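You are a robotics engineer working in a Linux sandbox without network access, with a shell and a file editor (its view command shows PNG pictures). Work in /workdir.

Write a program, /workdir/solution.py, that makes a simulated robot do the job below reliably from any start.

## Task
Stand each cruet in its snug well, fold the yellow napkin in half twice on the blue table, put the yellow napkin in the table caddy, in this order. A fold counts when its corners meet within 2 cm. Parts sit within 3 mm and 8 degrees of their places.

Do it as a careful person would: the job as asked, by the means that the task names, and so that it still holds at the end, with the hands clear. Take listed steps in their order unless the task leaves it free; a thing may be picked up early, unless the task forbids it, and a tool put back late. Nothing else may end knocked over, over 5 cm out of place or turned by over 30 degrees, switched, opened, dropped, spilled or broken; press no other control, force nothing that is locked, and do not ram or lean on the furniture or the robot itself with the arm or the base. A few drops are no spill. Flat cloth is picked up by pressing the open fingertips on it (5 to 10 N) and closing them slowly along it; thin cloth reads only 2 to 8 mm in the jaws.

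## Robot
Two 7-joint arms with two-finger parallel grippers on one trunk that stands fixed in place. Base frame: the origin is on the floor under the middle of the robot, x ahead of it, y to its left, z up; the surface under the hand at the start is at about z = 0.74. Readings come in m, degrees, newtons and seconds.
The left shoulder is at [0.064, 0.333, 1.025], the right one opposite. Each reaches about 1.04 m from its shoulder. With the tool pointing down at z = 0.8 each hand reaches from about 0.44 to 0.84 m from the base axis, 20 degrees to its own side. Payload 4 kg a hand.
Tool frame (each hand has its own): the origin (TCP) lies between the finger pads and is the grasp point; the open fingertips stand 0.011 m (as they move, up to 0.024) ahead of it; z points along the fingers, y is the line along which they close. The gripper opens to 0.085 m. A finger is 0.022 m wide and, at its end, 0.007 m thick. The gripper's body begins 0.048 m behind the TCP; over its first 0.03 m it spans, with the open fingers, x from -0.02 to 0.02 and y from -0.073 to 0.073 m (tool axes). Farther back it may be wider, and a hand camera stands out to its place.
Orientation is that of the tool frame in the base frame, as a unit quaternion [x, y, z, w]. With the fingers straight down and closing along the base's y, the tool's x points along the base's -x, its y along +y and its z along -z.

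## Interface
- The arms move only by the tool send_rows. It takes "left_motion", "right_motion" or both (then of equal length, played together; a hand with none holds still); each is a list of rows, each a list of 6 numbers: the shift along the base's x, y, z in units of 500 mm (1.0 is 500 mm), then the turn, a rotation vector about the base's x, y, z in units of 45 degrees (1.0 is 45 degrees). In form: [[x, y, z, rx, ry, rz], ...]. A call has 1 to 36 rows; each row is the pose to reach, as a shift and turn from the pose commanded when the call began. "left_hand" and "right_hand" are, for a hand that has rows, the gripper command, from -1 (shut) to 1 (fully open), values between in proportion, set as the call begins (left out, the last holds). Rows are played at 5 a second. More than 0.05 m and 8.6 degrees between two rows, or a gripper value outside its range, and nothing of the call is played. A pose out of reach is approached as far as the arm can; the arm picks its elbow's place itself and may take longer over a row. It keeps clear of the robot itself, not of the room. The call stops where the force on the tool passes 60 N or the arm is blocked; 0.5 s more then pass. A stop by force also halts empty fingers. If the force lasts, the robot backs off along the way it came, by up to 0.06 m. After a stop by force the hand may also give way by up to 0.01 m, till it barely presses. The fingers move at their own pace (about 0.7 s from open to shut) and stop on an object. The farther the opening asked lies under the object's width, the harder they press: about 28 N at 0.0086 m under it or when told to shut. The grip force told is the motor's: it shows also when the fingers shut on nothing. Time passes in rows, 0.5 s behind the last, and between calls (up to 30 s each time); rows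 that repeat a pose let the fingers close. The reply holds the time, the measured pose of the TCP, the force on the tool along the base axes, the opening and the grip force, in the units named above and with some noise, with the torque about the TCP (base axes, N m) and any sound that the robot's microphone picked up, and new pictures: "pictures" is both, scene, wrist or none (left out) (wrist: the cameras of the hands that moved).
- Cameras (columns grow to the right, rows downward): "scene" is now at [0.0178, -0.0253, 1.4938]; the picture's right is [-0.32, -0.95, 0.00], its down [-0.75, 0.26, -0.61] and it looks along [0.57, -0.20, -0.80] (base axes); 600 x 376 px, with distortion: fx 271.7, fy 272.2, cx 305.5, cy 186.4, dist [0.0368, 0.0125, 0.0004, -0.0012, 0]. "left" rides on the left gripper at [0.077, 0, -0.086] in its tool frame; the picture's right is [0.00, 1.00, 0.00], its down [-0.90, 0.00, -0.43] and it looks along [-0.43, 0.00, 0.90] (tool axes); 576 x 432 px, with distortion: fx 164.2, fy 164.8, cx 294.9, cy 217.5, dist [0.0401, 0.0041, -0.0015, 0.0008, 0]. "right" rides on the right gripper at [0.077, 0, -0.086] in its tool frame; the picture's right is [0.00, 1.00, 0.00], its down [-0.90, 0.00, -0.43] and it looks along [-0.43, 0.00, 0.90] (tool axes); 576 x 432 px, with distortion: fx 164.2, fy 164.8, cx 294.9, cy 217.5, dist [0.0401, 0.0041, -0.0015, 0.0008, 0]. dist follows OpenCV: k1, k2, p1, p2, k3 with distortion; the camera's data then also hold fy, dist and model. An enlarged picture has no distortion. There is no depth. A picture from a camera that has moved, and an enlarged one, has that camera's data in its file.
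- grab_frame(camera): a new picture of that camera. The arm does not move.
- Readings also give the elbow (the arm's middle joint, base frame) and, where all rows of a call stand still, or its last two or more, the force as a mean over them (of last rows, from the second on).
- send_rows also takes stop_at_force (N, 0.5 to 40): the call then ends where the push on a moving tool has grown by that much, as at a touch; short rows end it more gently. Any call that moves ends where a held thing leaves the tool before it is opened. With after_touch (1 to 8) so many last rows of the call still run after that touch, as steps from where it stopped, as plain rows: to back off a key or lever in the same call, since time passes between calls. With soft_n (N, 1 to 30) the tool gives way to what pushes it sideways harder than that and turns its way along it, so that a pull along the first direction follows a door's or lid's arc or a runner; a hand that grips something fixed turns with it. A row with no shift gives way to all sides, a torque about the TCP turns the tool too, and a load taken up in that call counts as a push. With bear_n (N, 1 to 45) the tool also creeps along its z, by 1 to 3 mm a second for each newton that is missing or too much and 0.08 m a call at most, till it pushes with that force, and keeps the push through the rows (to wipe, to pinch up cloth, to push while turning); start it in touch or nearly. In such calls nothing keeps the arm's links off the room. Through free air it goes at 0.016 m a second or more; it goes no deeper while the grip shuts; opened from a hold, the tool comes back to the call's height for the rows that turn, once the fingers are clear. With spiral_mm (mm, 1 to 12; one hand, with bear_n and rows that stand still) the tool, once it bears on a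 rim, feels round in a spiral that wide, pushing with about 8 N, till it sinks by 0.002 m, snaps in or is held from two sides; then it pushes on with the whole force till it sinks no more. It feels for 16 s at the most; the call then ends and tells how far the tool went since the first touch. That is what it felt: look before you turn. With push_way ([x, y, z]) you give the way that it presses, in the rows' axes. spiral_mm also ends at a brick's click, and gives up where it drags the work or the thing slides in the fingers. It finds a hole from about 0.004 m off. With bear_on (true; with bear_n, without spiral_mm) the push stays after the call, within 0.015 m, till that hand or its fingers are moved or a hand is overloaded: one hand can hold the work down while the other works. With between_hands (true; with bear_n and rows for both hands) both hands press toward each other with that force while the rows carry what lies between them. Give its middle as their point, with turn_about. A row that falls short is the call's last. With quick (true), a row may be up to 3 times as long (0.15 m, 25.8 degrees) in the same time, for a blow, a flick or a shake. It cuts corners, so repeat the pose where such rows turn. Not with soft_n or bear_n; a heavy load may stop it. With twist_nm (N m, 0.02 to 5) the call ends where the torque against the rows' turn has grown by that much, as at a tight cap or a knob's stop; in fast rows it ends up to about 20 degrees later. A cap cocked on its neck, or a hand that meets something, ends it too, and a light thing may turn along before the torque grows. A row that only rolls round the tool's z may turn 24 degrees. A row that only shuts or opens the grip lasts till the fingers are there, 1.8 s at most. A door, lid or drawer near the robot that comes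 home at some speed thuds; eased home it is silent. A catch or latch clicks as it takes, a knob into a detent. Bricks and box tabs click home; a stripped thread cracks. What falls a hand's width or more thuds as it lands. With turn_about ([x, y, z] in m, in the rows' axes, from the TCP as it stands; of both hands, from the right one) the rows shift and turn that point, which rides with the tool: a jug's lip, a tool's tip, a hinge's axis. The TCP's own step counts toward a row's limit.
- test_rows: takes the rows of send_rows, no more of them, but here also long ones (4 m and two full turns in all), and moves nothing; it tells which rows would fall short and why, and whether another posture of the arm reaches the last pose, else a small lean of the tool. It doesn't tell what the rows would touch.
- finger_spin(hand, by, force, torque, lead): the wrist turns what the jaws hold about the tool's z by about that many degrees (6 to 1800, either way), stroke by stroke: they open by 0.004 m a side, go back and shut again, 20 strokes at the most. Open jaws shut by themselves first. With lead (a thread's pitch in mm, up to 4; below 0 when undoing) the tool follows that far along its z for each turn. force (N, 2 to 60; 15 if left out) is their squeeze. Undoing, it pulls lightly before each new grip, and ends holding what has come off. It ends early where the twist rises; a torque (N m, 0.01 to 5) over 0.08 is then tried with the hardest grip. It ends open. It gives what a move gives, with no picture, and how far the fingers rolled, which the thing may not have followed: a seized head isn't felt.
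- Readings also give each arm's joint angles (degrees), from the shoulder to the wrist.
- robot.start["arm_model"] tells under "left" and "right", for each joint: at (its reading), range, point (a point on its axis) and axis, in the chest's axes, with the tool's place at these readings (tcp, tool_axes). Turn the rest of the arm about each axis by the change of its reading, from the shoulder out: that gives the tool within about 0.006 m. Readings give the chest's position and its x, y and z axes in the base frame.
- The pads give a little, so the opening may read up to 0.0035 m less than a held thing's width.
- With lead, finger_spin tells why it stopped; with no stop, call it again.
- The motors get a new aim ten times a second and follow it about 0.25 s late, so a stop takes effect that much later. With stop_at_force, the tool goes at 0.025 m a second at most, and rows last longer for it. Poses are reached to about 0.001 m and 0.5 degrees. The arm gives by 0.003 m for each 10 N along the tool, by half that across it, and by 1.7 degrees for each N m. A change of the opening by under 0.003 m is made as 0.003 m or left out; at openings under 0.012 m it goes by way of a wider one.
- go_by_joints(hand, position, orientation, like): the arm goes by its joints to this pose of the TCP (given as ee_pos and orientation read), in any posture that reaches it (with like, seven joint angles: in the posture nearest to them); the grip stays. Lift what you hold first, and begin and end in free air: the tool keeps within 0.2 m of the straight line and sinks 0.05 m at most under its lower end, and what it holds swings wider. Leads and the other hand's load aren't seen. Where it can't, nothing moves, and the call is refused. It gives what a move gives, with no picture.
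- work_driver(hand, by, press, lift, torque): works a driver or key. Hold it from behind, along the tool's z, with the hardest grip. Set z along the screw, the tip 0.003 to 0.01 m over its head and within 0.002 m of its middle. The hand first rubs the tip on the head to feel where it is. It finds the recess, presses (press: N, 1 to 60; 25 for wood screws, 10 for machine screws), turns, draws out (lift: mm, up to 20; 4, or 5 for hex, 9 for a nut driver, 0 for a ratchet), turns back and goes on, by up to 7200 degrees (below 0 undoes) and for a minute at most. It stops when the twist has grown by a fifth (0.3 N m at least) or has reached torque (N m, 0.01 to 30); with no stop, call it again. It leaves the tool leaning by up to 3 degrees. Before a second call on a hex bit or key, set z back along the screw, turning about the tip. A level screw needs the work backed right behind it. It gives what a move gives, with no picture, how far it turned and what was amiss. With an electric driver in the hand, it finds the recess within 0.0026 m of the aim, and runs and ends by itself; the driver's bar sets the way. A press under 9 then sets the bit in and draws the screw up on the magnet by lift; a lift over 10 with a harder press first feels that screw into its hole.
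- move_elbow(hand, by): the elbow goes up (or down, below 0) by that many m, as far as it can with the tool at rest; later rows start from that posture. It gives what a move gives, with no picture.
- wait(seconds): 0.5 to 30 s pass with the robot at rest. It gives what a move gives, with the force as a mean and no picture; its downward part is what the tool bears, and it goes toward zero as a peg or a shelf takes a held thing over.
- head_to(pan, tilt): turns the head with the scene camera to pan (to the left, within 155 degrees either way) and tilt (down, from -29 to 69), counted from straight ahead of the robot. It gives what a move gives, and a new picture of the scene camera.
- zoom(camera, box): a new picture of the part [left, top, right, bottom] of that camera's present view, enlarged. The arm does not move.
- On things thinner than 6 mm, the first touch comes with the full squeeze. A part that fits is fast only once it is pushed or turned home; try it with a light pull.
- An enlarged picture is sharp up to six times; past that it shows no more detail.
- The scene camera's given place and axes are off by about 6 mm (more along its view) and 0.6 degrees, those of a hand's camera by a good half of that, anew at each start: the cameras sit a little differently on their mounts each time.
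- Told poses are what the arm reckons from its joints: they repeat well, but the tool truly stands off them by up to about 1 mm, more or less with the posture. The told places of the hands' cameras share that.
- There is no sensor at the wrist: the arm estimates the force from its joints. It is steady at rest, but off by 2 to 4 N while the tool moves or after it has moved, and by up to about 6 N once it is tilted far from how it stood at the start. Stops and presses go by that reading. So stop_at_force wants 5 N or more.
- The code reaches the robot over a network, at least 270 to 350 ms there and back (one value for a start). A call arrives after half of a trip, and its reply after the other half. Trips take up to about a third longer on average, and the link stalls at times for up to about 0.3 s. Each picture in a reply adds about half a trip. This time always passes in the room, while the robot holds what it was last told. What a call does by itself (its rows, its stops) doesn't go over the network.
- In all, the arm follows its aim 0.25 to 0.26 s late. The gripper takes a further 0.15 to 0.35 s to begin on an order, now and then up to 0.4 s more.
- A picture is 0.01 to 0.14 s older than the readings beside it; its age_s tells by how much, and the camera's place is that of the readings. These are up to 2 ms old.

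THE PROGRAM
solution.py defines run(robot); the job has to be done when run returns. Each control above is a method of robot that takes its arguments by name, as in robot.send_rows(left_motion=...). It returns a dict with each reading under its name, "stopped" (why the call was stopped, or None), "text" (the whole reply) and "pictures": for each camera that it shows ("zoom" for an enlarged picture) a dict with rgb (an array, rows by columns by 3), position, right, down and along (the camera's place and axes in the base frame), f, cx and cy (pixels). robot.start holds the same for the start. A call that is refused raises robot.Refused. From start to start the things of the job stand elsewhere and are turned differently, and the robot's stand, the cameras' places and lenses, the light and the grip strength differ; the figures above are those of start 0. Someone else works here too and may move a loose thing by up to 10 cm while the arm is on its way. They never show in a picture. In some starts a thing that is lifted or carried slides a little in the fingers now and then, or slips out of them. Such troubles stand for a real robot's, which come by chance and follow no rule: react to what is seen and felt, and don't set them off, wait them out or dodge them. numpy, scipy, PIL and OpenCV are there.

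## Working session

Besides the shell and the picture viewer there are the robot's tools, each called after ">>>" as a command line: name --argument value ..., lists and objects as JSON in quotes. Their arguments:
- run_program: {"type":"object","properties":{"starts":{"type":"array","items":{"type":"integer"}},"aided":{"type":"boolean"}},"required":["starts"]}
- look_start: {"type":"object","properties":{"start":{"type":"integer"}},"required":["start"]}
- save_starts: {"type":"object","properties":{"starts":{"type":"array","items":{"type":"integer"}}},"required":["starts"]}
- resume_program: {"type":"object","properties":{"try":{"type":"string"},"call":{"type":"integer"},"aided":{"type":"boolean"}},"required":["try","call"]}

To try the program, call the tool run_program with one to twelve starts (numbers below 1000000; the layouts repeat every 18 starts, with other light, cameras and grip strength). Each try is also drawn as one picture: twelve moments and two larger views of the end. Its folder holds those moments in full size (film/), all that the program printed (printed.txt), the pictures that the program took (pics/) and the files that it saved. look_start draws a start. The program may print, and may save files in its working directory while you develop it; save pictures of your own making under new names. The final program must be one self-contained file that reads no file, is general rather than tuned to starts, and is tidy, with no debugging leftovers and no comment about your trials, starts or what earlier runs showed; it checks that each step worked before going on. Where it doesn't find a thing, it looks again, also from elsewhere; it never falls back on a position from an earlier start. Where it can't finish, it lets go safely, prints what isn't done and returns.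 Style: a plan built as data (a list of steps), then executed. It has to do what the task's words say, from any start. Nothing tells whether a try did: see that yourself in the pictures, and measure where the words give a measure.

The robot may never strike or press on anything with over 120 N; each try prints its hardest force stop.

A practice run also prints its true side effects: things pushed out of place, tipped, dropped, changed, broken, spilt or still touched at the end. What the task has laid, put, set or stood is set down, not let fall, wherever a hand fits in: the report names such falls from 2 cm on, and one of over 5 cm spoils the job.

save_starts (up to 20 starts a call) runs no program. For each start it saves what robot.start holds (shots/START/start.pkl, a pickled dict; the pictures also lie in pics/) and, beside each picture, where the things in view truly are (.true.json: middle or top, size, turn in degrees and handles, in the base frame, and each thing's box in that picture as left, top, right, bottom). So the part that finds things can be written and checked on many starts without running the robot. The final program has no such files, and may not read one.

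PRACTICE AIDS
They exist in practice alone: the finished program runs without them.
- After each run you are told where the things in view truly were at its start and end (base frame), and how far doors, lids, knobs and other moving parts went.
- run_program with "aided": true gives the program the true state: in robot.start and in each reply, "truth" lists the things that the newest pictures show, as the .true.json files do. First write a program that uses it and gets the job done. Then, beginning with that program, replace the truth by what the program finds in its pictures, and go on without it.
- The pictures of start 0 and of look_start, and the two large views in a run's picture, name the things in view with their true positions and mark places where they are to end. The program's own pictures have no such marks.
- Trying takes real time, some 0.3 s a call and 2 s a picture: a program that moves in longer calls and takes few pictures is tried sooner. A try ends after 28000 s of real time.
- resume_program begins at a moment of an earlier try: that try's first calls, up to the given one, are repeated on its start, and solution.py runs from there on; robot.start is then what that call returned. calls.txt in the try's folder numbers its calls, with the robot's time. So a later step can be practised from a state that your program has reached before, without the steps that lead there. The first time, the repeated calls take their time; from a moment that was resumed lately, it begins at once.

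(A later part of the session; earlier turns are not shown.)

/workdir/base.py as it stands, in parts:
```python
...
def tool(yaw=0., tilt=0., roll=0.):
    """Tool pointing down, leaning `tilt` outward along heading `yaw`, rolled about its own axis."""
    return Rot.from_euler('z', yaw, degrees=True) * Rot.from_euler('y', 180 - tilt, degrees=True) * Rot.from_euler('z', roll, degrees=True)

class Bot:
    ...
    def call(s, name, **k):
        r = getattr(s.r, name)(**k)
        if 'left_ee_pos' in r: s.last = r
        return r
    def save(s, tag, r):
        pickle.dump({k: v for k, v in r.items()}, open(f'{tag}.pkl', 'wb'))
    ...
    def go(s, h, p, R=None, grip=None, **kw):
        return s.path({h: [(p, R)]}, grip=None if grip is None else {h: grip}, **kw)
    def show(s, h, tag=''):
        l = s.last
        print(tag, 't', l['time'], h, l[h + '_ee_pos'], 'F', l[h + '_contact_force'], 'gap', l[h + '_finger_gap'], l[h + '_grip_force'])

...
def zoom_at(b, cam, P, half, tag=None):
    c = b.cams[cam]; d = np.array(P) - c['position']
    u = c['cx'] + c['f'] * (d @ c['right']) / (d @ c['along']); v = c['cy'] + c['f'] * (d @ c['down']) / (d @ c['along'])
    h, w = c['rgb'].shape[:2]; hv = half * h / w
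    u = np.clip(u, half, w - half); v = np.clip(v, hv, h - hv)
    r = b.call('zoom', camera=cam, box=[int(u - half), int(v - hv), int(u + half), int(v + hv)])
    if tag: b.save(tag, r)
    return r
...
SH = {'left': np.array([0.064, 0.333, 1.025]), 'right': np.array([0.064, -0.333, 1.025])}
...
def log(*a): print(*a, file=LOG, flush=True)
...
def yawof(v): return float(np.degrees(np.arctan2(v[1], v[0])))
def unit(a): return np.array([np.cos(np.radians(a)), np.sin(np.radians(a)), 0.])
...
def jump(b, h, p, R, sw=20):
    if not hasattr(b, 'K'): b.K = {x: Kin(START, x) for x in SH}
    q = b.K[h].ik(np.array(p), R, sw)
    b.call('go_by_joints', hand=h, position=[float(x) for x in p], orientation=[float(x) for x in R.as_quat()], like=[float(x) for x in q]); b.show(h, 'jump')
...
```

View /workdir/my/a.png

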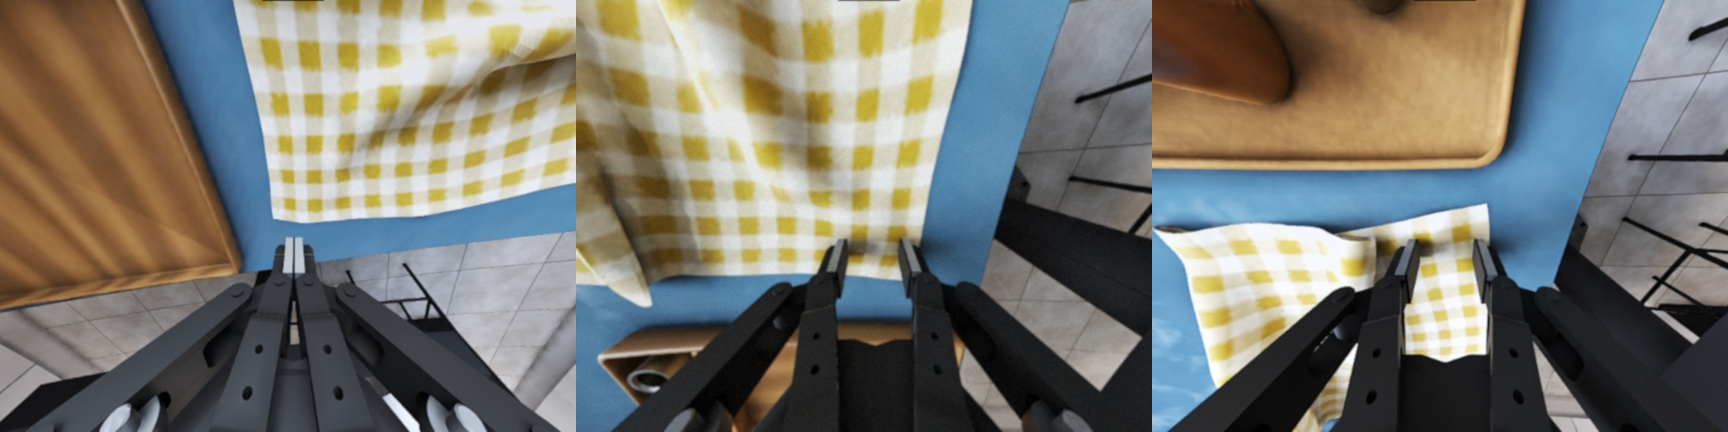

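```bash
cd /workdir; ls; cat base.py; cat mk.py; cat e6.py; cat mont2.py
```

```text
base.py
e1.py
e2.py
e3.py
e4.py
e5.py
e6.py
log.txt
mk.py
mont.py
mont2.py
my
pics
runs
shots
solution.py
start0
t1.py
import numpy as np, cv2, pickle, json, time
from scipy.spatial.transform import Rotation as Rot, Slerp
np.set_printoptions(precision=4, suppress=True, linewidth=160)

def tool(yaw=0., tilt=0., roll=0.):
    """Tool pointing down, leaning `tilt` outward along heading `yaw`, rolled about its own axis."""
    return Rot.from_euler('z', yaw, degrees=True) * Rot.from_euler('y', 180 - tilt, degrees=True) * Rot.from_euler('z', roll, degrees=True)

class Bot:
    def __init__(s, robot):
        s.r = robot; s.last = robot.start; s.n = 0
    def pose(s, h):
        return np.array(s.last[h + '_ee_pos']), Rot.from_quat(s.last[h + '_orientation'])
    def call(s, name, **k):
        r = getattr(s.r, name)(**k)
        if 'left_ee_pos' in r: s.last = r
        return r
    def save(s, tag, r):
        pickle.dump({k: v for k, v in r.items()}, open(f'{tag}.pkl', 'wb'))
    def path(s, goals, step=0.045, turn=8., grip=None, hold=0, **kw):
        """goals: {hand: [(p, R), ...]} with the same number of waypoints."""
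        cur = {h: s.pose(h) for h in goals}
        seq = {h: [] for h in goals}
        for i in range(len(next(iter(goals.values())))):
            n = 1
            for h in goals:
                p, R = goals[h][i]; R = cur[h][1] if R is None else R
                n = max(n, int(np.ceil(np.linalg.norm(np.array(p) - cur[h][0]) / step)), int(np.ceil(np.degrees((R * cur[h][1].inv()).magnitude()) / turn)))
            for h in goals:
                p, R = goals[h][i]; R = cur[h][1] if R is None else R
                p = np.array(p, float); p0, R0 = cur[h]; rv = (R * R0.inv()).as_rotvec()
                seq[h] += [(p0 + (p - p0) * k / n, Rot.from_rotvec(rv * k / n) * R0) for k in range(1, n + 1)]
                cur[h] = (p, R)
        for h in goals: seq[h] += [seq[h][-1]] * hold
        N = len(next(iter(seq.values())))
        pics = kw.pop('pictures', None)
        for a in range(0, N, 36):
            k = dict(kw)
            for h in goals:
                p0, R0 = s.pose(h)
                k[h + '_motion'] = [list((p - p0) / 0.5) + list((R * R0.inv()).as_rotvec(degrees=True) / 45) for p, R in seq[h][a:a + 36]]
                k[h + '_motion'] = [[float(x) for x in r] for r in k[h + '_motion']]
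                if grip and h in grip and a == 0: k[h + '_hand'] = float(np.clip(grip[h] / 0.085 * 2 - 1, -1, 1))
            if pics and a + 36 >= N: k['pictures'] = pics
            r = s.call('send_rows', **k)
            if r['stopped']: print('stopped:', r['stopped']); break
        return r
    def go(s, h, p, R=None, grip=None, **kw):
        return s.path({h: [(p, R)]}, grip=None if grip is None else {h: grip}, **kw)
    def show(s, h, tag=''):
        l = s.last
        print(tag, 't', l['time'], h, l[h + '_ee_pos'], 'F', l[h + '_contact_force'], 'gap', l[h + '_finger_gap'], l[h + '_grip_force'])

def nap(r):
    for t in r.get('truth', []):
        if t['name'] == 'yellow napkin': return t
def zoom_at(b, cam, P, half, tag=None):
    c = b.cams[cam]; d = np.array(P) - c['position']
    u = c['cx'] + c['f'] * (d @ c['right']) / (d @ c['along']); v = c['cy'] + c['f'] * (d @ c['down']) / (d @ c['along'])
    h, w = c['rgb'].shape[:2]; hv = half * h / w
    u = np.clip(u, half, w - half); v = np.clip(v, hv, h - hv)
    r = b.call('zoom', camera=cam, box=[int(u - half), int(v - hv), int(u + half), int(v + hv)])
    if tag: b.save(tag, r)
    return r
def start_no():
    import os, re
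    print(os.getcwd()); m = re.findall(r'start(\d+)', os.getcwd())
    return int(m[-1]) if m else None
def fingerprint(robot):
    return robot.start['pictures']['scene']['f'], robot.start['pictures']['scene']['cx']
def tipz(g): return 0.024 - 0.013 * (g / 0.085) ** 2
def tcp_for(P, R, h, g):
    z = R.apply([0, 0, 1]); x = R.apply([1, 0, 0])
    q = np.array([P[0], P[1], 0.74 + h]) - z * tipz(g); q[2] += 0.011 * abs(x[2]); return q
def pinch(b, h, g0, N=7, step=0.015):
    b.call('send_rows', **{h + '_motion': [[0] * 6] * 3}, bear_n=N, push_way=[0, 0, -1]); b.show(h, 'bear')
    n = int(np.ceil(g0 / step))
    for g in np.linspace(g0, 0, n + 1)[1:]:
        b.call('send_rows', **{h + '_motion': [[0] * 6] * 2, h + '_hand': float(g / 0.085 * 2 - 1)}, bear_n=N, push_way=[0, 0, -1]); b.show(h, 'close')
def brief(r):
    n = nap(r)
    if n: print('   nap', n['own_corners'], 'top', n['top_z'], 'open', n['lies_open'])
SH = {'left': np.array([0.064, 0.333, 1.025]), 'right': np.array([0.064, -0.333, 1.025])}
LOG = open('log.txt', 'w')
def log(*a): print(*a, file=LOG, flush=True)
def _show(s, h, tag=''):
    l = s.last
    log(tag, 't', l['time'], h, l[h + '_ee_pos'], 'F', l[h + '_contact_force'], 'gap', l[h + '_finger_gap'], l[h + '_grip_force'], 'q', l[h + '_joint angles'])
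Bot.show = _show
def corners(b):
    n = nap(b.last)
    return None if n is None else np.array(n['own_corners'])
def brief(r, tag=''):
    n = nap(r)
    if n: log(tag, '   nap', n['own_corners'], 'top', n['top_z'], 'open', n['lies_open'])
def reach(h, p, R): return np.linalg.norm(p - R.apply([0, 0, 0.3095]) - SH[h])
def lean(h, P, ht, yaw, roll=0, least=0, g=0.0, lim=0.70):
    for t in range(least, 60, 1):
        R = tool(yaw, t, roll); p = tcp_for(P, R, ht, g)
        if reach(h, p, R) < lim: break
    return p, R
def pinch2(b, hands, g0, N=7, step=0.015):
    k = {h + '_motion': [[0] * 6] * 3 for h in hands}
    b.call('send_rows', **k, bear_n=N, push_way=[0, 0, -1])
    for h in hands: b.show(h, 'bear')
    n = int(np.ceil(g0 / step))
    for g in np.linspace(g0, 0, n + 1)[1:]:
        k = {h + '_motion': [[0] * 6] * 2 for h in hands}; k.update({h + '_hand': float(g / 0.085 * 2 - 1) for h in hands})
        b.call('send_rows', **k, bear_n=N, push_way=[0, 0, -1])
    for h in hands: b.show(h, 'closed')
def yawof(v): return float(np.degrees(np.arctan2(v[1], v[0])))
def unit(a): return np.array([np.cos(np.radians(a)), np.sin(np.radians(a)), 0.])
class Kin:
    def __init__(s, start, h):
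        m = start['arm_model'][h]; s.h = h
        s.q0 = np.radians(m['at']); s.lim = np.array(m['range'])
        c = np.array(start['chest position']); s.pt = np.array(m['point']) + c; s.ax = np.array(m['axis'])
        s.ax /= np.linalg.norm(s.ax, axis=1)[:, None]
        s.tcp = np.array(m['tcp']) + c; s.R0 = Rot.from_matrix(np.array(m['tool_axes']).T).as_matrix()
    def fk(s, q):
        R = np.eye(3); t = np.zeros(3); P = []; A = []
        for i in range(7):
            a = R @ s.ax[i]; p = R @ s.pt[i] + t; P.append(p); A.append(a)
            D = cv2.Rodrigues(a * (q[i] - s.q0[i]))[0]
            R = D @ R; t = D @ (t - p) + p
        return R @ s.tcp + t, R @ s.R0, np.array(P), np.array(A)
    def swivel(s, P):
        u = P[5] - P[1]; u /= np.linalg.norm(u); side = np.cross([0, 0, 1], u); side /= np.linalg.norm(side); up = np.cross(u, side)
        e = P[3] - P[1]; return np.arctan2(e @ side, e @ up) * (1 if s.h == 'left' else -1)
    def ik(s, p, R, sw=20.):
        R = R.as_matrix(); sw = np.radians(sw); sg = 1 if s.h == 'left' else -1
        w = p - R[:, 2] * 0.3095 - s.pt[1]
        head = np.arctan2(w[1], w[0])
        q = np.array([-sg * head - sw, 0.8, -sw if s.h == 'right' else -sw, 1.3, sw, 0.9, 0.])
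        def res(q):
            t, Rm, P, A = s.fk(q)
            return np.r_[p - t, 0.3 * cv2.Rodrigues(R @ Rm.T)[0].ravel(), 0.1 * (sw - s.swivel(P))], t, P, A
        _, Rm, _, A = s.fk(q); d = Rm.T @ R; q[6] = np.arctan2(d[1, 0] - d[0, 1], d[0, 0] + d[1, 1]) * np.sign(A[6] @ Rm[:, 2])
        for it in range(40):
            r, t, P, A = res(q)
            if np.abs(r).max() < 2e-4: break
            J = np.zeros((7, 7)); J[:3] = np.cross(A, t - P).T; J[3:6] = 0.3 * A.T
            for i in range(4):
                Q = P.copy(); Q[i + 1:] += 1e-4 * np.cross(A[i], P[i + 1:] - P[i]); J[6, i] = 0.1 * (s.swivel(Q) - s.swivel(P)) / 1e-4
            dq = np.linalg.solve(J.T @ J + 1e-5 * np.eye(7), J.T @ r); q = q + dq * min(1, 0.4 / np.abs(dq).max())
        else: return None
        return (np.degrees(q) + 180) % 360 - 180
_path = Bot.path
def _checked(s, goals, **k):
    r = _path(s, goals, **k)
    for h in goals:
        e = np.linalg.norm(s.pose(h)[0] - goals[h][-1][0])
        if e > 0.006: log('SHORT', h, round(e, 3), [l for l in r['text'].split('\n') if 'row' in l or 'reach' in l]); print('SHORT', h, round(e, 3))
    return r
Bot.path = _checked
def jump(b, h, p, R, sw=20):
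    if not hasattr(b, 'K'): b.K = {x: Kin(START, x) for x in SH}
    q = b.K[h].ik(np.array(p), R, sw)
    b.call('go_by_joints', hand=h, position=[float(x) for x in p], orientation=[float(x) for x in R.as_quat()], like=[float(x) for x in q]); b.show(h, 'jump')
import base64, zlib
START={'arm_model': {'left': {'at': [51.88, 23.8, 4.26, 72.12, -1.73, 84.15, 132.2], 'range': [[-175.0, 175.0], [-126.0, 126.0], [-175.0, 175.0], [2.0, 145.0], [-175.0, 175.0], [-117.0, 117.0], [-175.0, 175.0]], 'point': [[0.06, 0.33, -0.1284], [0.0642, 0.3333, 0.0], [0.1217, 0.2705, 0.1925], [0.1693, 0.1994, 0.3848], [0.3039, 0.0415, 0.3633], [0.3745, -0.0367, 0.3525], [0.3744, -0.0368, 0.185]], 'axis': [[0.0, 0.0, -1.0], [0.7867, 0.6173, 0.0], [0.2491, -0.3175, 0.9149], [0.7426, 0.6691, 0.03], [0.6682, -0.737, -0.1021], [0.7408, 0.6717, -0.0001], [-0.0002, 0.0001, -1.0]], 'slides': [False, False, False, False, False, False, False], 'tcp': [0.3743, -0.0367, 0.043], 'tool_axes': [[-1.0, 0.0, 0.0002], [0.0, 1.0, 0.0001], [-0.0002, 0.0001, -1.0]]}, 'right': {'at': [-2.05, 33.28, 35.57, 77.32, -19.23, 75.36, -142.03], 'range': [[-175.0, 175.0], [-126.0, 126.0], [-175.0, 175.0], [2.0, 145.0], [-175.0, 175.0], [-117.0, 117.0], [-175.0, 175.0]], 'point': [[0.06, -0.33, -0.1284], [0.0598, -0.3354, 0.0], [0.175, -0.3459, 0.1759], [0.2936, -0.345, 0.3497], [0.4559, -0.464, 0.2952], [0.5368, -0.5269, 0.2685], [0.537, -0.5269, 0.101]], 'axis': [[0.0, 0.0, 1.0], [0.0359, 0.9994, 0.0], [-0.5484, 0.0197, -0.836], [0.5152, 0.7954, -0.3192], [-0.763, 0.5953, 0.252], [0.615, 0.7885, -0.0006], [-0.0002, 0.0009, 1.0]], 'slides': [False, False, False, False, False, False, False], 'tcp': [0.537, -0.527, -0.041], 'tool_axes': [[-1.0, -0.0002, -0.0002], [-0.0002, 1.0, -0.0009], [0.0002, -0.0009, -1.0]]}}, 'chest position':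 [0.0001, -0.0, 1.0248]}
RO={'left':0,'right':180}
def drag(b, h, P, Q, yaw=0, dyaw=0, N=5, up=0.06):
    p, R = lean(h, P, 0.003, yaw, RO[h]); q, R2 = lean(h, Q, 0.003, yaw + dyaw, RO[h])
    if reach(h, q, R2) > reach(h, p, R):
        R = Rot.from_euler('z', -dyaw, degrees=True) * R2; p = tcp_for(P, R, 0.003, 0)
    else:
        R2 = Rot.from_euler('z', dyaw, degrees=True) * R; q = tcp_for(Q, R2, 0.003, 0)
    b.path({h: [(p + [0, 0, up], R), (p, R)]}, grip={h: 0.0}, hold=1)
    b.call('send_rows', **{h + '_motion': [[0] * 6] * 2}, bear_n=N, push_way=[0, 0, -1])
    d = q - p; n = max(2, int(np.linalg.norm(d) / 0.012))
    b.call('send_rows', **{h + '_motion': [[d[0] * i / n / 0.5, d[1] * i / n / 0.5, 0, 0, 0, dyaw * i / n / 45] for i in range(1, n + 1)]}, bear_n=N, push_way=[0, 0, -1]); b.show(h, 'dragged')
    b.go(h, b.pose(h)[0] + [0, 0, up], pictures='wrist'); brief(b.last, 'drag')
def sides(c): return [round(float(np.linalg.norm(c[i] - c[j])), 3) for i, j in [(0, 1), (1, 2), (2, 3), (3, 0), (0, 2), (1, 3)]]
def flatten(b, order, cx=0.635, cy=-0.325, half=0.165):
    S = np.array([[1, 1, 0], [-1, 1, 0], [-1, -1, 0], [1, -1, 0]])
    for i in order:
        c = corners(b); ins = -S[i] * 0.012
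        if i == 1 and np.linalg.norm(c[0] - c[1]) < 0.2: ins = np.array([-0.004, -0.02, 0])
        drag(b, 'right', c[i] + ins, np.array([cx, cy, 0]) + S[i] * half + ins, -10 if i == 1 else 0)
        log(sides(corners(b)))
def top_view(b, x=0.57, y=-0.33, z=0.97):
    b.go('right', b.pose('right')[0] + [0, 0, 0.05]); b.go('right', [x, y, z], tool(0, 15, 180), pictures='wrist'); brief(b.last, 'view')
def pinch1(b, h, g0, N=7, step=0.015, shift=(0, 0, 0)):
    b.call('send_rows', **{h + '_motion': [[0] * 6] * 2}, bear_n=N, push_way=[0, 0, -1])
    n = int(np.ceil(g0 / step)); d = [float(x) / n / 0.5 for x in shift]
    for g in np.linspace(g0, 0, n + 1)[1:]:
        b.call('send_rows', **{h + '_motion': [d + [0] * 3] * 2, h + '_hand': float(g / 0.085 * 2 - 1)}, bear_n=N, push_way=[0, 0, -1])
    b.show(h, 'closed')
def flat(v):
    v = np.array(v, float); v[2] = 0; return v / np.linalg.norm(v)
def fold1(b, g=0.04, s0=0.006, ins=0.035, sweep=False, yc=-0.325, xe=0.48):
    c = corners(b); ins0 = np.array([-0.004, -0.02, 0])
    drag(b, 'right', c[1] + ins0, np.array([c[2][0], -0.17, 0]) + ins0, -10)
    c = corners(b); e = flat(c[1] - c[2]); yaw = yawof(e) - 180; n = unit(yaw + 90)
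    PL = c[1] - e * ins + n * (s0 + g / 2); PR = c[2] + e * ins + n * (s0 + g / 2); span = np.linalg.norm(PL - PR)
    pl, RL = lean('left', PL, 0.004, yaw, 180, g=g); pr, RR = lean('right', PR, 0.004, yaw, 180, g=g)
    b.go('right', pr + [0, 0, 0.12], RR, grip=g)
    jump(b, 'left', pl + [-0.05, 0.1, 0.2], RL, 10)
    b.path({'left': [(pl + [0, 0, 0.08], RL), (pl, RL)], 'right': [(pr + [0, 0, 0.04], RR), (pr, RR)]}, grip={'left': g, 'right': g}, hold=2, pictures='wrist')
    pinch2(b, ['left', 'right'], g); brief(b.last)
    def both(x, ht): return {'left': lean('left', [x, yc + span / 2], ht, -90, 180), 'right': lean('right', [x, yc - span / 2], ht, -90, 180)}
    def run_(pts, **k):
        w = [both(*p) for p in pts]
        b.path({h: [q[h] for q in w] for h in ['left', 'right']}, **k); b.show('left'); b.show('right'); brief(b.last)
    b.path({h: [(b.pose(h)[0] + [0, 0, 0.04], None)] for h in SH}, step=0.012, grip={'left': 0, 'right': 0})
    run_([(0.52, 0.2), (0.48, 0.33), (xe - 0.05, 0.33)], step=0.025, hold=4, pictures='wrist')
    run_([(xe - 0.02, 0.29), (xe + 0.19, 0.125)], step=0.02, hold=2, pictures='wrist')
    c = corners(b); log('bottom', sides(c)[3])
    mid = (c[0] + c[3]) / 2; e = flat(c[0] - c[3]); yaw = yawof(e) - 180; n = unit(yaw + 90)
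    T = {'left': mid + e * span / 2 + n * (s0 + g), 'right': mid - e * span / 2 + n * (s0 + g)}
    b.path({h: [lean(h, T[h] + n * 0.10, 0.085, yaw, 180), lean(h, T[h] + n * 0.02, 0.025, yaw, 180), lean(h, T[h], 0.008, yaw, 180)] for h in T}, step=0.015, hold=2, pictures='wrist'); brief(b.last, 'down')
    b.path({h: [(b.pose(h)[0] - n * 0.03, None)] for h in T}, grip={h: 0.06 for h in T}, hold=3, step=0.008)
    if sweep: b.path({h: [(b.pose(h)[0] - n * 0.05 - [0, 0, 0.004], None)] for h in T}, step=0.01)
    b.path({h: [(b.pose(h)[0] + [0, 0, 0.08], None)] for h in T}, step=0.02)
    b.path({'left': [([0.42, 0.1, 1.02], None)], 'right': [([0.52, -0.33, 0.93], tool(0, 15, 180))]}, pictures='wrist'); brief(b.last, 'end')
    c = corners(b); print('gaps', (c[1] - c[0]).round(3), (c[2] - c[3]).round(3), 'widths', sides(c)[3], sides(c)[1])
def spread4(c): return round(float(max(np.linalg.norm(a - d) for a in c for d in c)), 3)
import sys,glob,pickle
key={}
for f in glob.glob('shots/*/start.pkl'):
    s=pickle.load(open(f,'rb')); p=s['pictures']['scene']; key[(p['f'],p['cx'])]=int(f.split('/')[1])
open('solution.py','w').write(''.join(open(f).read() for f in sys.argv[1:])+f'\nKEY={key}\n')
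def run(robot):
    b = Bot(robot); k = KEY[fingerprint(robot)] // 18
    jump(b,'right',[0.52,-0.45,0.98],tool(0,0,180))
    b.go('left', [0.40, 0.15, 1.05], tool(0))
    fold1(b, g=[0.04,0.04,0.04,0.05,0.05,0.032][k], sweep=k%2==1)
    c=corners(b); A=(c[0]+c[1])/2; B=(c[2]+c[3])/2; e=flat(A-B); yaw=yawof(e)-90; n=unit(yaw); R=tool(yaw,0,180)
    mode=['flip','zig','hang','flip','zig','hang'][k]; g=0.05; s0=0.008; dep=[0.075,0.075,0.075,0.04,0.04,0.05][k]
    def at(P,ht,R=R): return (tcp_for(P,R,ht,0),R)
    P=(A+B)/2+n*dep if mode=='hang' else A+n*dep-e*(s0+g/2)
    b.path({'right':[(tcp_for(P,R,0.08,g),R),(tcp_for(P,R,0.008,g),R)]},grip={'right':g},hold=2,pictures='wrist')
    pinch1(b,'right',g)
    b.path({'right':[at(P,0.04)]},step=0.012,grip={'right':0},pictures='wrist'); brief(b.last,'lift')
    if mode=='flip':
        T=B+n*dep+e*(s0+g); M=(P+T)/2
        R2=Rot.from_rotvec(n*np.radians(40))*R
        b.path({'right':[at(M,0.11),(at(T,0.035)[0],R2)]},step=0.015,hold=2,pictures='wrist'); brief(b.last,'over')
        b.path({'right':[(b.pose('right')[0]-e*0.03,None)]},grip={'right':0.06},hold=3,step=0.008)
    elif mode=='zig':
        Q=A+n*dep-e*0.04
        b.path({'right':[at(P-e*0.05,0.2),at(Q+e*0.03,0.33)]},step=0.025,hold=4,pictures='wrist')
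        b.path({'right':[at(Q,0.29),at(Q-e*0.21,0.125)]},step=0.02,hold=2,pictures='wrist'); brief(b.last,'half')
        c=corners(b); T=(c[2]+c[3])/2+n*dep-e*(s0+g)
        b.path({'right':[at(T-e*0.1,0.085),at(T-e*0.02,0.025),at(T,0.012)]},step=0.015,hold=2); brief(b.last,'down')
        b.path({'right':[(b.pose('right')[0]+e*0.03,None)]},grip={'right':0.06},hold=3,step=0.008)
    else:
        b.path({'right':[at(P,0.18),at(P+e*0.06,0.18)]},step=0.015,hold=3,pictures='wrist'); brief(b.last,'hang')
        b.path({'right':[at(P+e*0.04,0.155),at(P-e*0.04,0.09),at(P-e*0.13,0.02),at(P-e*0.14,0.01)]},step=0.015,hold=2,pictures='wrist'); brief(b.last,'down')
        b.path({'right':[(b.pose('right')[0],None)]},grip={'right':0.05},hold=4)
    top_view(b,0.52,-0.33,0.92); c=corners(b); print(mode,spread4(c),c.round(3).tolist())
import sys,glob,cv2,numpy as np,os,re
# usage: mont2.py prefix  idx,idx,...  [W]   one row per start, pictures by index in sorted order (after the 3 start pictures)
ds=sorted(glob.glob(f'runs/{sys.argv[1]}*'),key=lambda d:int(re.findall(r'start(\d+)',d)[0]))
idx=[int(x) for x in sys.argv[2].split(',')]
W=int(sys.argv[3]) if len(sys.argv)>3 else min(480,1728//len(idx)); H=W*3//4
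rows=[]
for d in ds:
    fs=[f for f in sorted(glob.glob(d+'/pics/*.png')) if not os.path.basename(f).startswith('000')]
    for i in idx:
        o=np.zeros((H,W,3),np.uint8)
        if -len(fs)<=i<len(fs):
            im=cv2.imread(fs[i]); s=min(W/im.shape[1],H/im.shape[0]); im=cv2.resize(im,None,fx=s,fy=s,interpolation=cv2.INTER_AREA)
            o[:im.shape[0],:im.shape[1]]=im[:H,:W]
            cv2.putText(o,d.split('start')[1]+' '+os.path.basename(fs[i])[:-4],(4,14),0,0.5,(0,0,255),2)
        rows.append(o)
cols=int(sys.argv[4]) if len(sys.argv)>4 else len(idx)
while len(rows)%cols: rows.append(rows[0]*0)
cv2.imwrite('my/a.png',np.vstack([np.hstack(rows[i:i+cols]) for i in range(0,len(rows),cols)]))
```

View /workdir/start0/pics/000_scene.png

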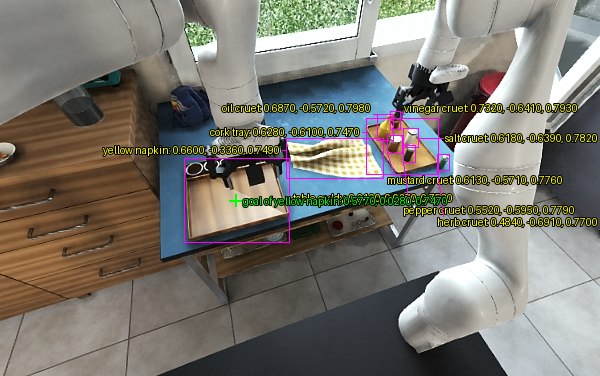

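```bash
cd /workdir; cat > e7.py <<'EOF'
def thing(r, name):
    for t in r.get('truth', []):
        if t['name'] == name: return t
def run(robot):
    b = Bot(robot); T = {}
    def keep(r):
        for t in r.get('truth', []): T[t['name']] = t
    keep(robot.start)
    b.go('left', [0.36, 0.30, 1.08], tool(0))
    jump(b,'right',[0.42,-0.68,1.05],tool(-35,0,180))
    r = b.call('grab_frame', camera='scene'); b.save('scene', r); keep(r); b.cams = {'scene': r['pictures']['scene']}
    cad = T['table caddy']; log(cad)
    P = np.array(cad.get('middle', cad.get('top')))
    keep(zoom_at(b, 'scene', P, 100, 'scene_caddy'))
    cr = [n for n in T if 'cruet' in n]; C = np.mean([T[n].get('middle', T[n].get('top')) for n in cr], 0)
    keep(zoom_at(b, 'scene', C, 70, 'scene_cruets'))
    for n in cr: log(T[n])
    def cam_at(Q, yaw, tilt):
        R = tool(yaw, tilt, 180); return np.array(Q) - R.apply([0.077, 0, -0.086]), R
    yaw = yawof(C - SH['right'])
    for i, (d, z) in enumerate([(0.0, 1.08), (-0.12, 1.05)]):
        p, R = cam_at([*(C + unit(yaw) * d)[:2], z], yaw, 25 + (20 if d else 0))
        r = b.go('right', p, R, hold=3, pictures='wrist'); b.save(f'c{i}', r); b.cams['right'] = r['pictures']['right']
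        zoom_at(b, 'right', C, 130, f'c{i}z')
    yaw = yawof(P - SH['right'])
    p, R = cam_at([P[0], P[1], 1.06], yaw, 30)
    r = b.go('right', p, R, hold=3, pictures='wrist'); b.save('w0', r); b.cams['right'] = r['pictures']['right']
    zoom_at(b, 'right', P, 130, 'w0z')
    a = cad['turn']; W = P + unit(a + 90) * 0.11; e = unit(a)
    for i, s in enumerate([-0.08, 0.0, 0.08]):
        Q = W + e * s; yaw = yawof(Q - SH['right'])
        p, R = cam_at([*(Q - unit(yaw) * 0.04)[:2], 0.96], yaw, 38)
        r = b.go('right', p, R, hold=3, pictures='wrist'); b.save(f'w{i+1}', r); b.cams['right'] = r['pictures']['right']; b.show('right')
        zoom_at(b, 'right', Q, 70, f'w{i+1}z')
EOF
python - <<'EOF'
import json
d=json.load(open('/workdir/shots/0/pics/000_scene.true.json'))
print(json.dumps(d)[:2500])
EOF
python mk.py base.py e7.py
```

```text
{"time_s": 0.0, "things": [{"name": "table caddy", "centre": [0.61, 0.027, 0.753], "size": [0.3, 0.3, 0.027], "yaw": -91.0, "tilt": 0, "foot_top_z": [0.74, 0.767], "box": [184, 158, 289, 242]}, {"name": "oil cruet", "centre": [0.687, -0.572, 0.798], "size": [0.046, 0.046, 0.105], "yaw": 10.0, "tilt": 0, "foot_top_z": [0.746, 0.851], "box": [377, 114, 393, 140]}, {"name": "vinegar cruet", "centre": [0.732, -0.641, 0.793], "size": [0.041, 0.041, 0.095], "yaw": -144.0, "tilt": 0, "foot_top_z": [0.746, 0.841], "box": [390, 111, 400, 129]}, {"name": "mustard cruet", "centre": [0.613, -0.571, 0.776], "size": [0.036, 0.036, 0.06], "yaw": 31.0, "tilt": 0, "foot_top_z": [0.746, 0.806], "box": [387, 135, 402, 153]}, {"name": "salt cruet", "centre": [0.618, -0.639, 0.782], "size": [0.031, 0.031, 0.072], "yaw": -41.0, "tilt": 0, "foot_top_z": [0.746, 0.818], "box": [403, 128, 418, 147]}, {"name": "pepper cruet", "centre": [0.552, -0.595,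 0.779], "size": [0.026, 0.026, 0.066], "yaw": -15.0, "tilt": 0, "foot_top_z": [0.746, 0.812], "box": [403, 145, 415, 162]}, {"name": "herb cruet", "centre": [0.484, -0.691, 0.77], "size": [0.021, 0.021, 0.06], "yaw": -21.0, "tilt": 0, "foot_top_z": [0.74, 0.8], "box": [437, 154, 449, 170]}, {"name": "yellow napkin", "centre": [0.66, -0.336, 0.749], "corners": [[0.712, -0.489, 0.741], [0.79, -0.19, 0.741], [0.648, -0.19, 0.741], [0.512, -0.48, 0.741]], "top_z": 0.781, "own_corners": [[0.79, -0.19, 0.741], [0.648, -0.19, 0.741], [0.512, -0.48, 0.741], [0.683, -0.476, 0.741]], "lies_open": 0.48, "box": [286, 138, 383, 178]}, {"name": "blue table", "top": [0.813, -0.26, 0.74], "size": [1.03, 0.73], "yaw": -90.0}, {"name": "table caddy", "top": [0.577, 0.028, 0.747], "size": [0.286, 0.22], "yaw": -91.0}, {"name": "cork tray", "centre": [0.628, -0.61, 0.747], "size": [0.17, 0.26, 0.014], "yaw": -90.0, "tilt": 0, "foot_top_z": [0.74, 0.754], "box": [366, 118, 438, 174]}]}
```

```bash
cd /workdir; python - <<'EOF'
import re
s=open('e7.py').read()
s=s.replace("cad.get('middle', cad.get('top'))","cad['centre']").replace("T[n].get('middle', T[n].get('top'))","T[n]['centre']").replace("cad['turn']","cad['yaw']")
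s=s.replace("for t in r.get('truth', []): T[t['name']] = t","for t in r.get('truth', []):\n            if 'centre' in t: T[t['name']] = t")
open('e7.py','w').write(s)
import json
for i in range(18):
    d=json.load(open(f'/workdir/shots/{i}/pics/000_scene.true.json'))
    c=[t for t in d['things'] if t['name']=='table caddy' and 'centre' in t]
    tr=[t for t in d['things'] if t['name']=='cork tray' and 'centre' in t]
    n=[t for t in d['things'] if t['name']=='yellow napkin']
    tb=[t for t in d['things'] if t['name']=='blue table']
    print(i,[(t['centre'][:2],t['yaw']) for t in c+tr],[t['centre'][:2] for t in n],[t['top'][:2] for t in tb],sorted(set(t['name'] for t in d['things'] if 'cruet' not in t['name'])-{'table caddy','cork tray','yellow napkin','blue table'}))
EOF
python mk.py base.py e7.py
```

```text
0 [([0.61, 0.027], -91.0), ([0.628, -0.61], -90.0)] [[0.66, -0.336]] [[0.813, -0.26]] []
1 [([0.687, 0.049], 0.0), ([0.613, -0.606], -94.0)] [[0.655, -0.335]] [[0.813, -0.26]] []
2 [([0.612, -0.044], -88.0), ([0.578, -0.71], -90.0)] [[0.559, -0.448]] [[0.763, -0.36]] []
3 [([0.658, -0.036], 12.0), ([0.595, -0.706], -97.0)] [[0.602, -0.414]] [[0.763, -0.36]] []
4 [([0.666, 0.079], -94.0), ([0.628, -0.61], -90.0)] [[0.591, -0.334]] [[0.813, -0.26]] []
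5 [([0.631, -0.041], -88.0), ([0.601, -0.724], -93.0)] [[0.559, -0.442]] [[0.763, -0.36]] []
6 [([0.659, 0.04], -177.0)] [[0.652, -0.314]] [[0.813, -0.26]] []
7 [([0.701, 0.062], 9.0), ([0.628, -0.61], -90.0)] [[0.609, -0.348]] [[0.813, -0.26]] []
8 [([0.663, 0.056], -89.0), ([0.628, -0.587], -74.0)] [[0.64, -0.369]] [[0.813, -0.26]] []
9 [([0.667, 0.086], -92.0)] [[0.704, -0.313]] [[0.813, -0.26]] []
10 [([0.622, -0.005], -94.0), ([0.631, -0.625], -89.0)] [[0.616, -0.415]] [[0.813, -0.31]] []
11 [([0.618, -0.042], -177.0), ([0.598, -0.73], -93.0)] [[0.602, -0.414]] [[0.763, -0.36]] []
12 [([0.613, -0.018], -91.0), ([0.639, -0.632], -84.0)] [[0.652, -0.364]] [[0.813, -0.31]] []
13 [([0.68, 0.06], -176.0), ([0.635, -0.635], -74.0)] [[0.666, -0.368]] [[0.813, -0.26]] []
14 [([0.674, 0.017], -99.0), ([0.642, -0.647], -82.0)] [[0.649, -0.391]] [[0.813, -0.31]] []
15 [([0.616, 0.08], 82.0), ([0.628, -0.61], -90.0)] [[0.652, -0.314]] [[0.813, -0.26]] []
16 [([0.675, 0.058], -94.0), ([0.624, -0.639], -68.0)] [[0.643, -0.352]] [[0.813, -0.26]] []
17 [([0.618, -0.039], -88.0), ([0.556, -0.709], -94.0)] [[0.604, -0.452]] [[0.763, -0.36]] []
```

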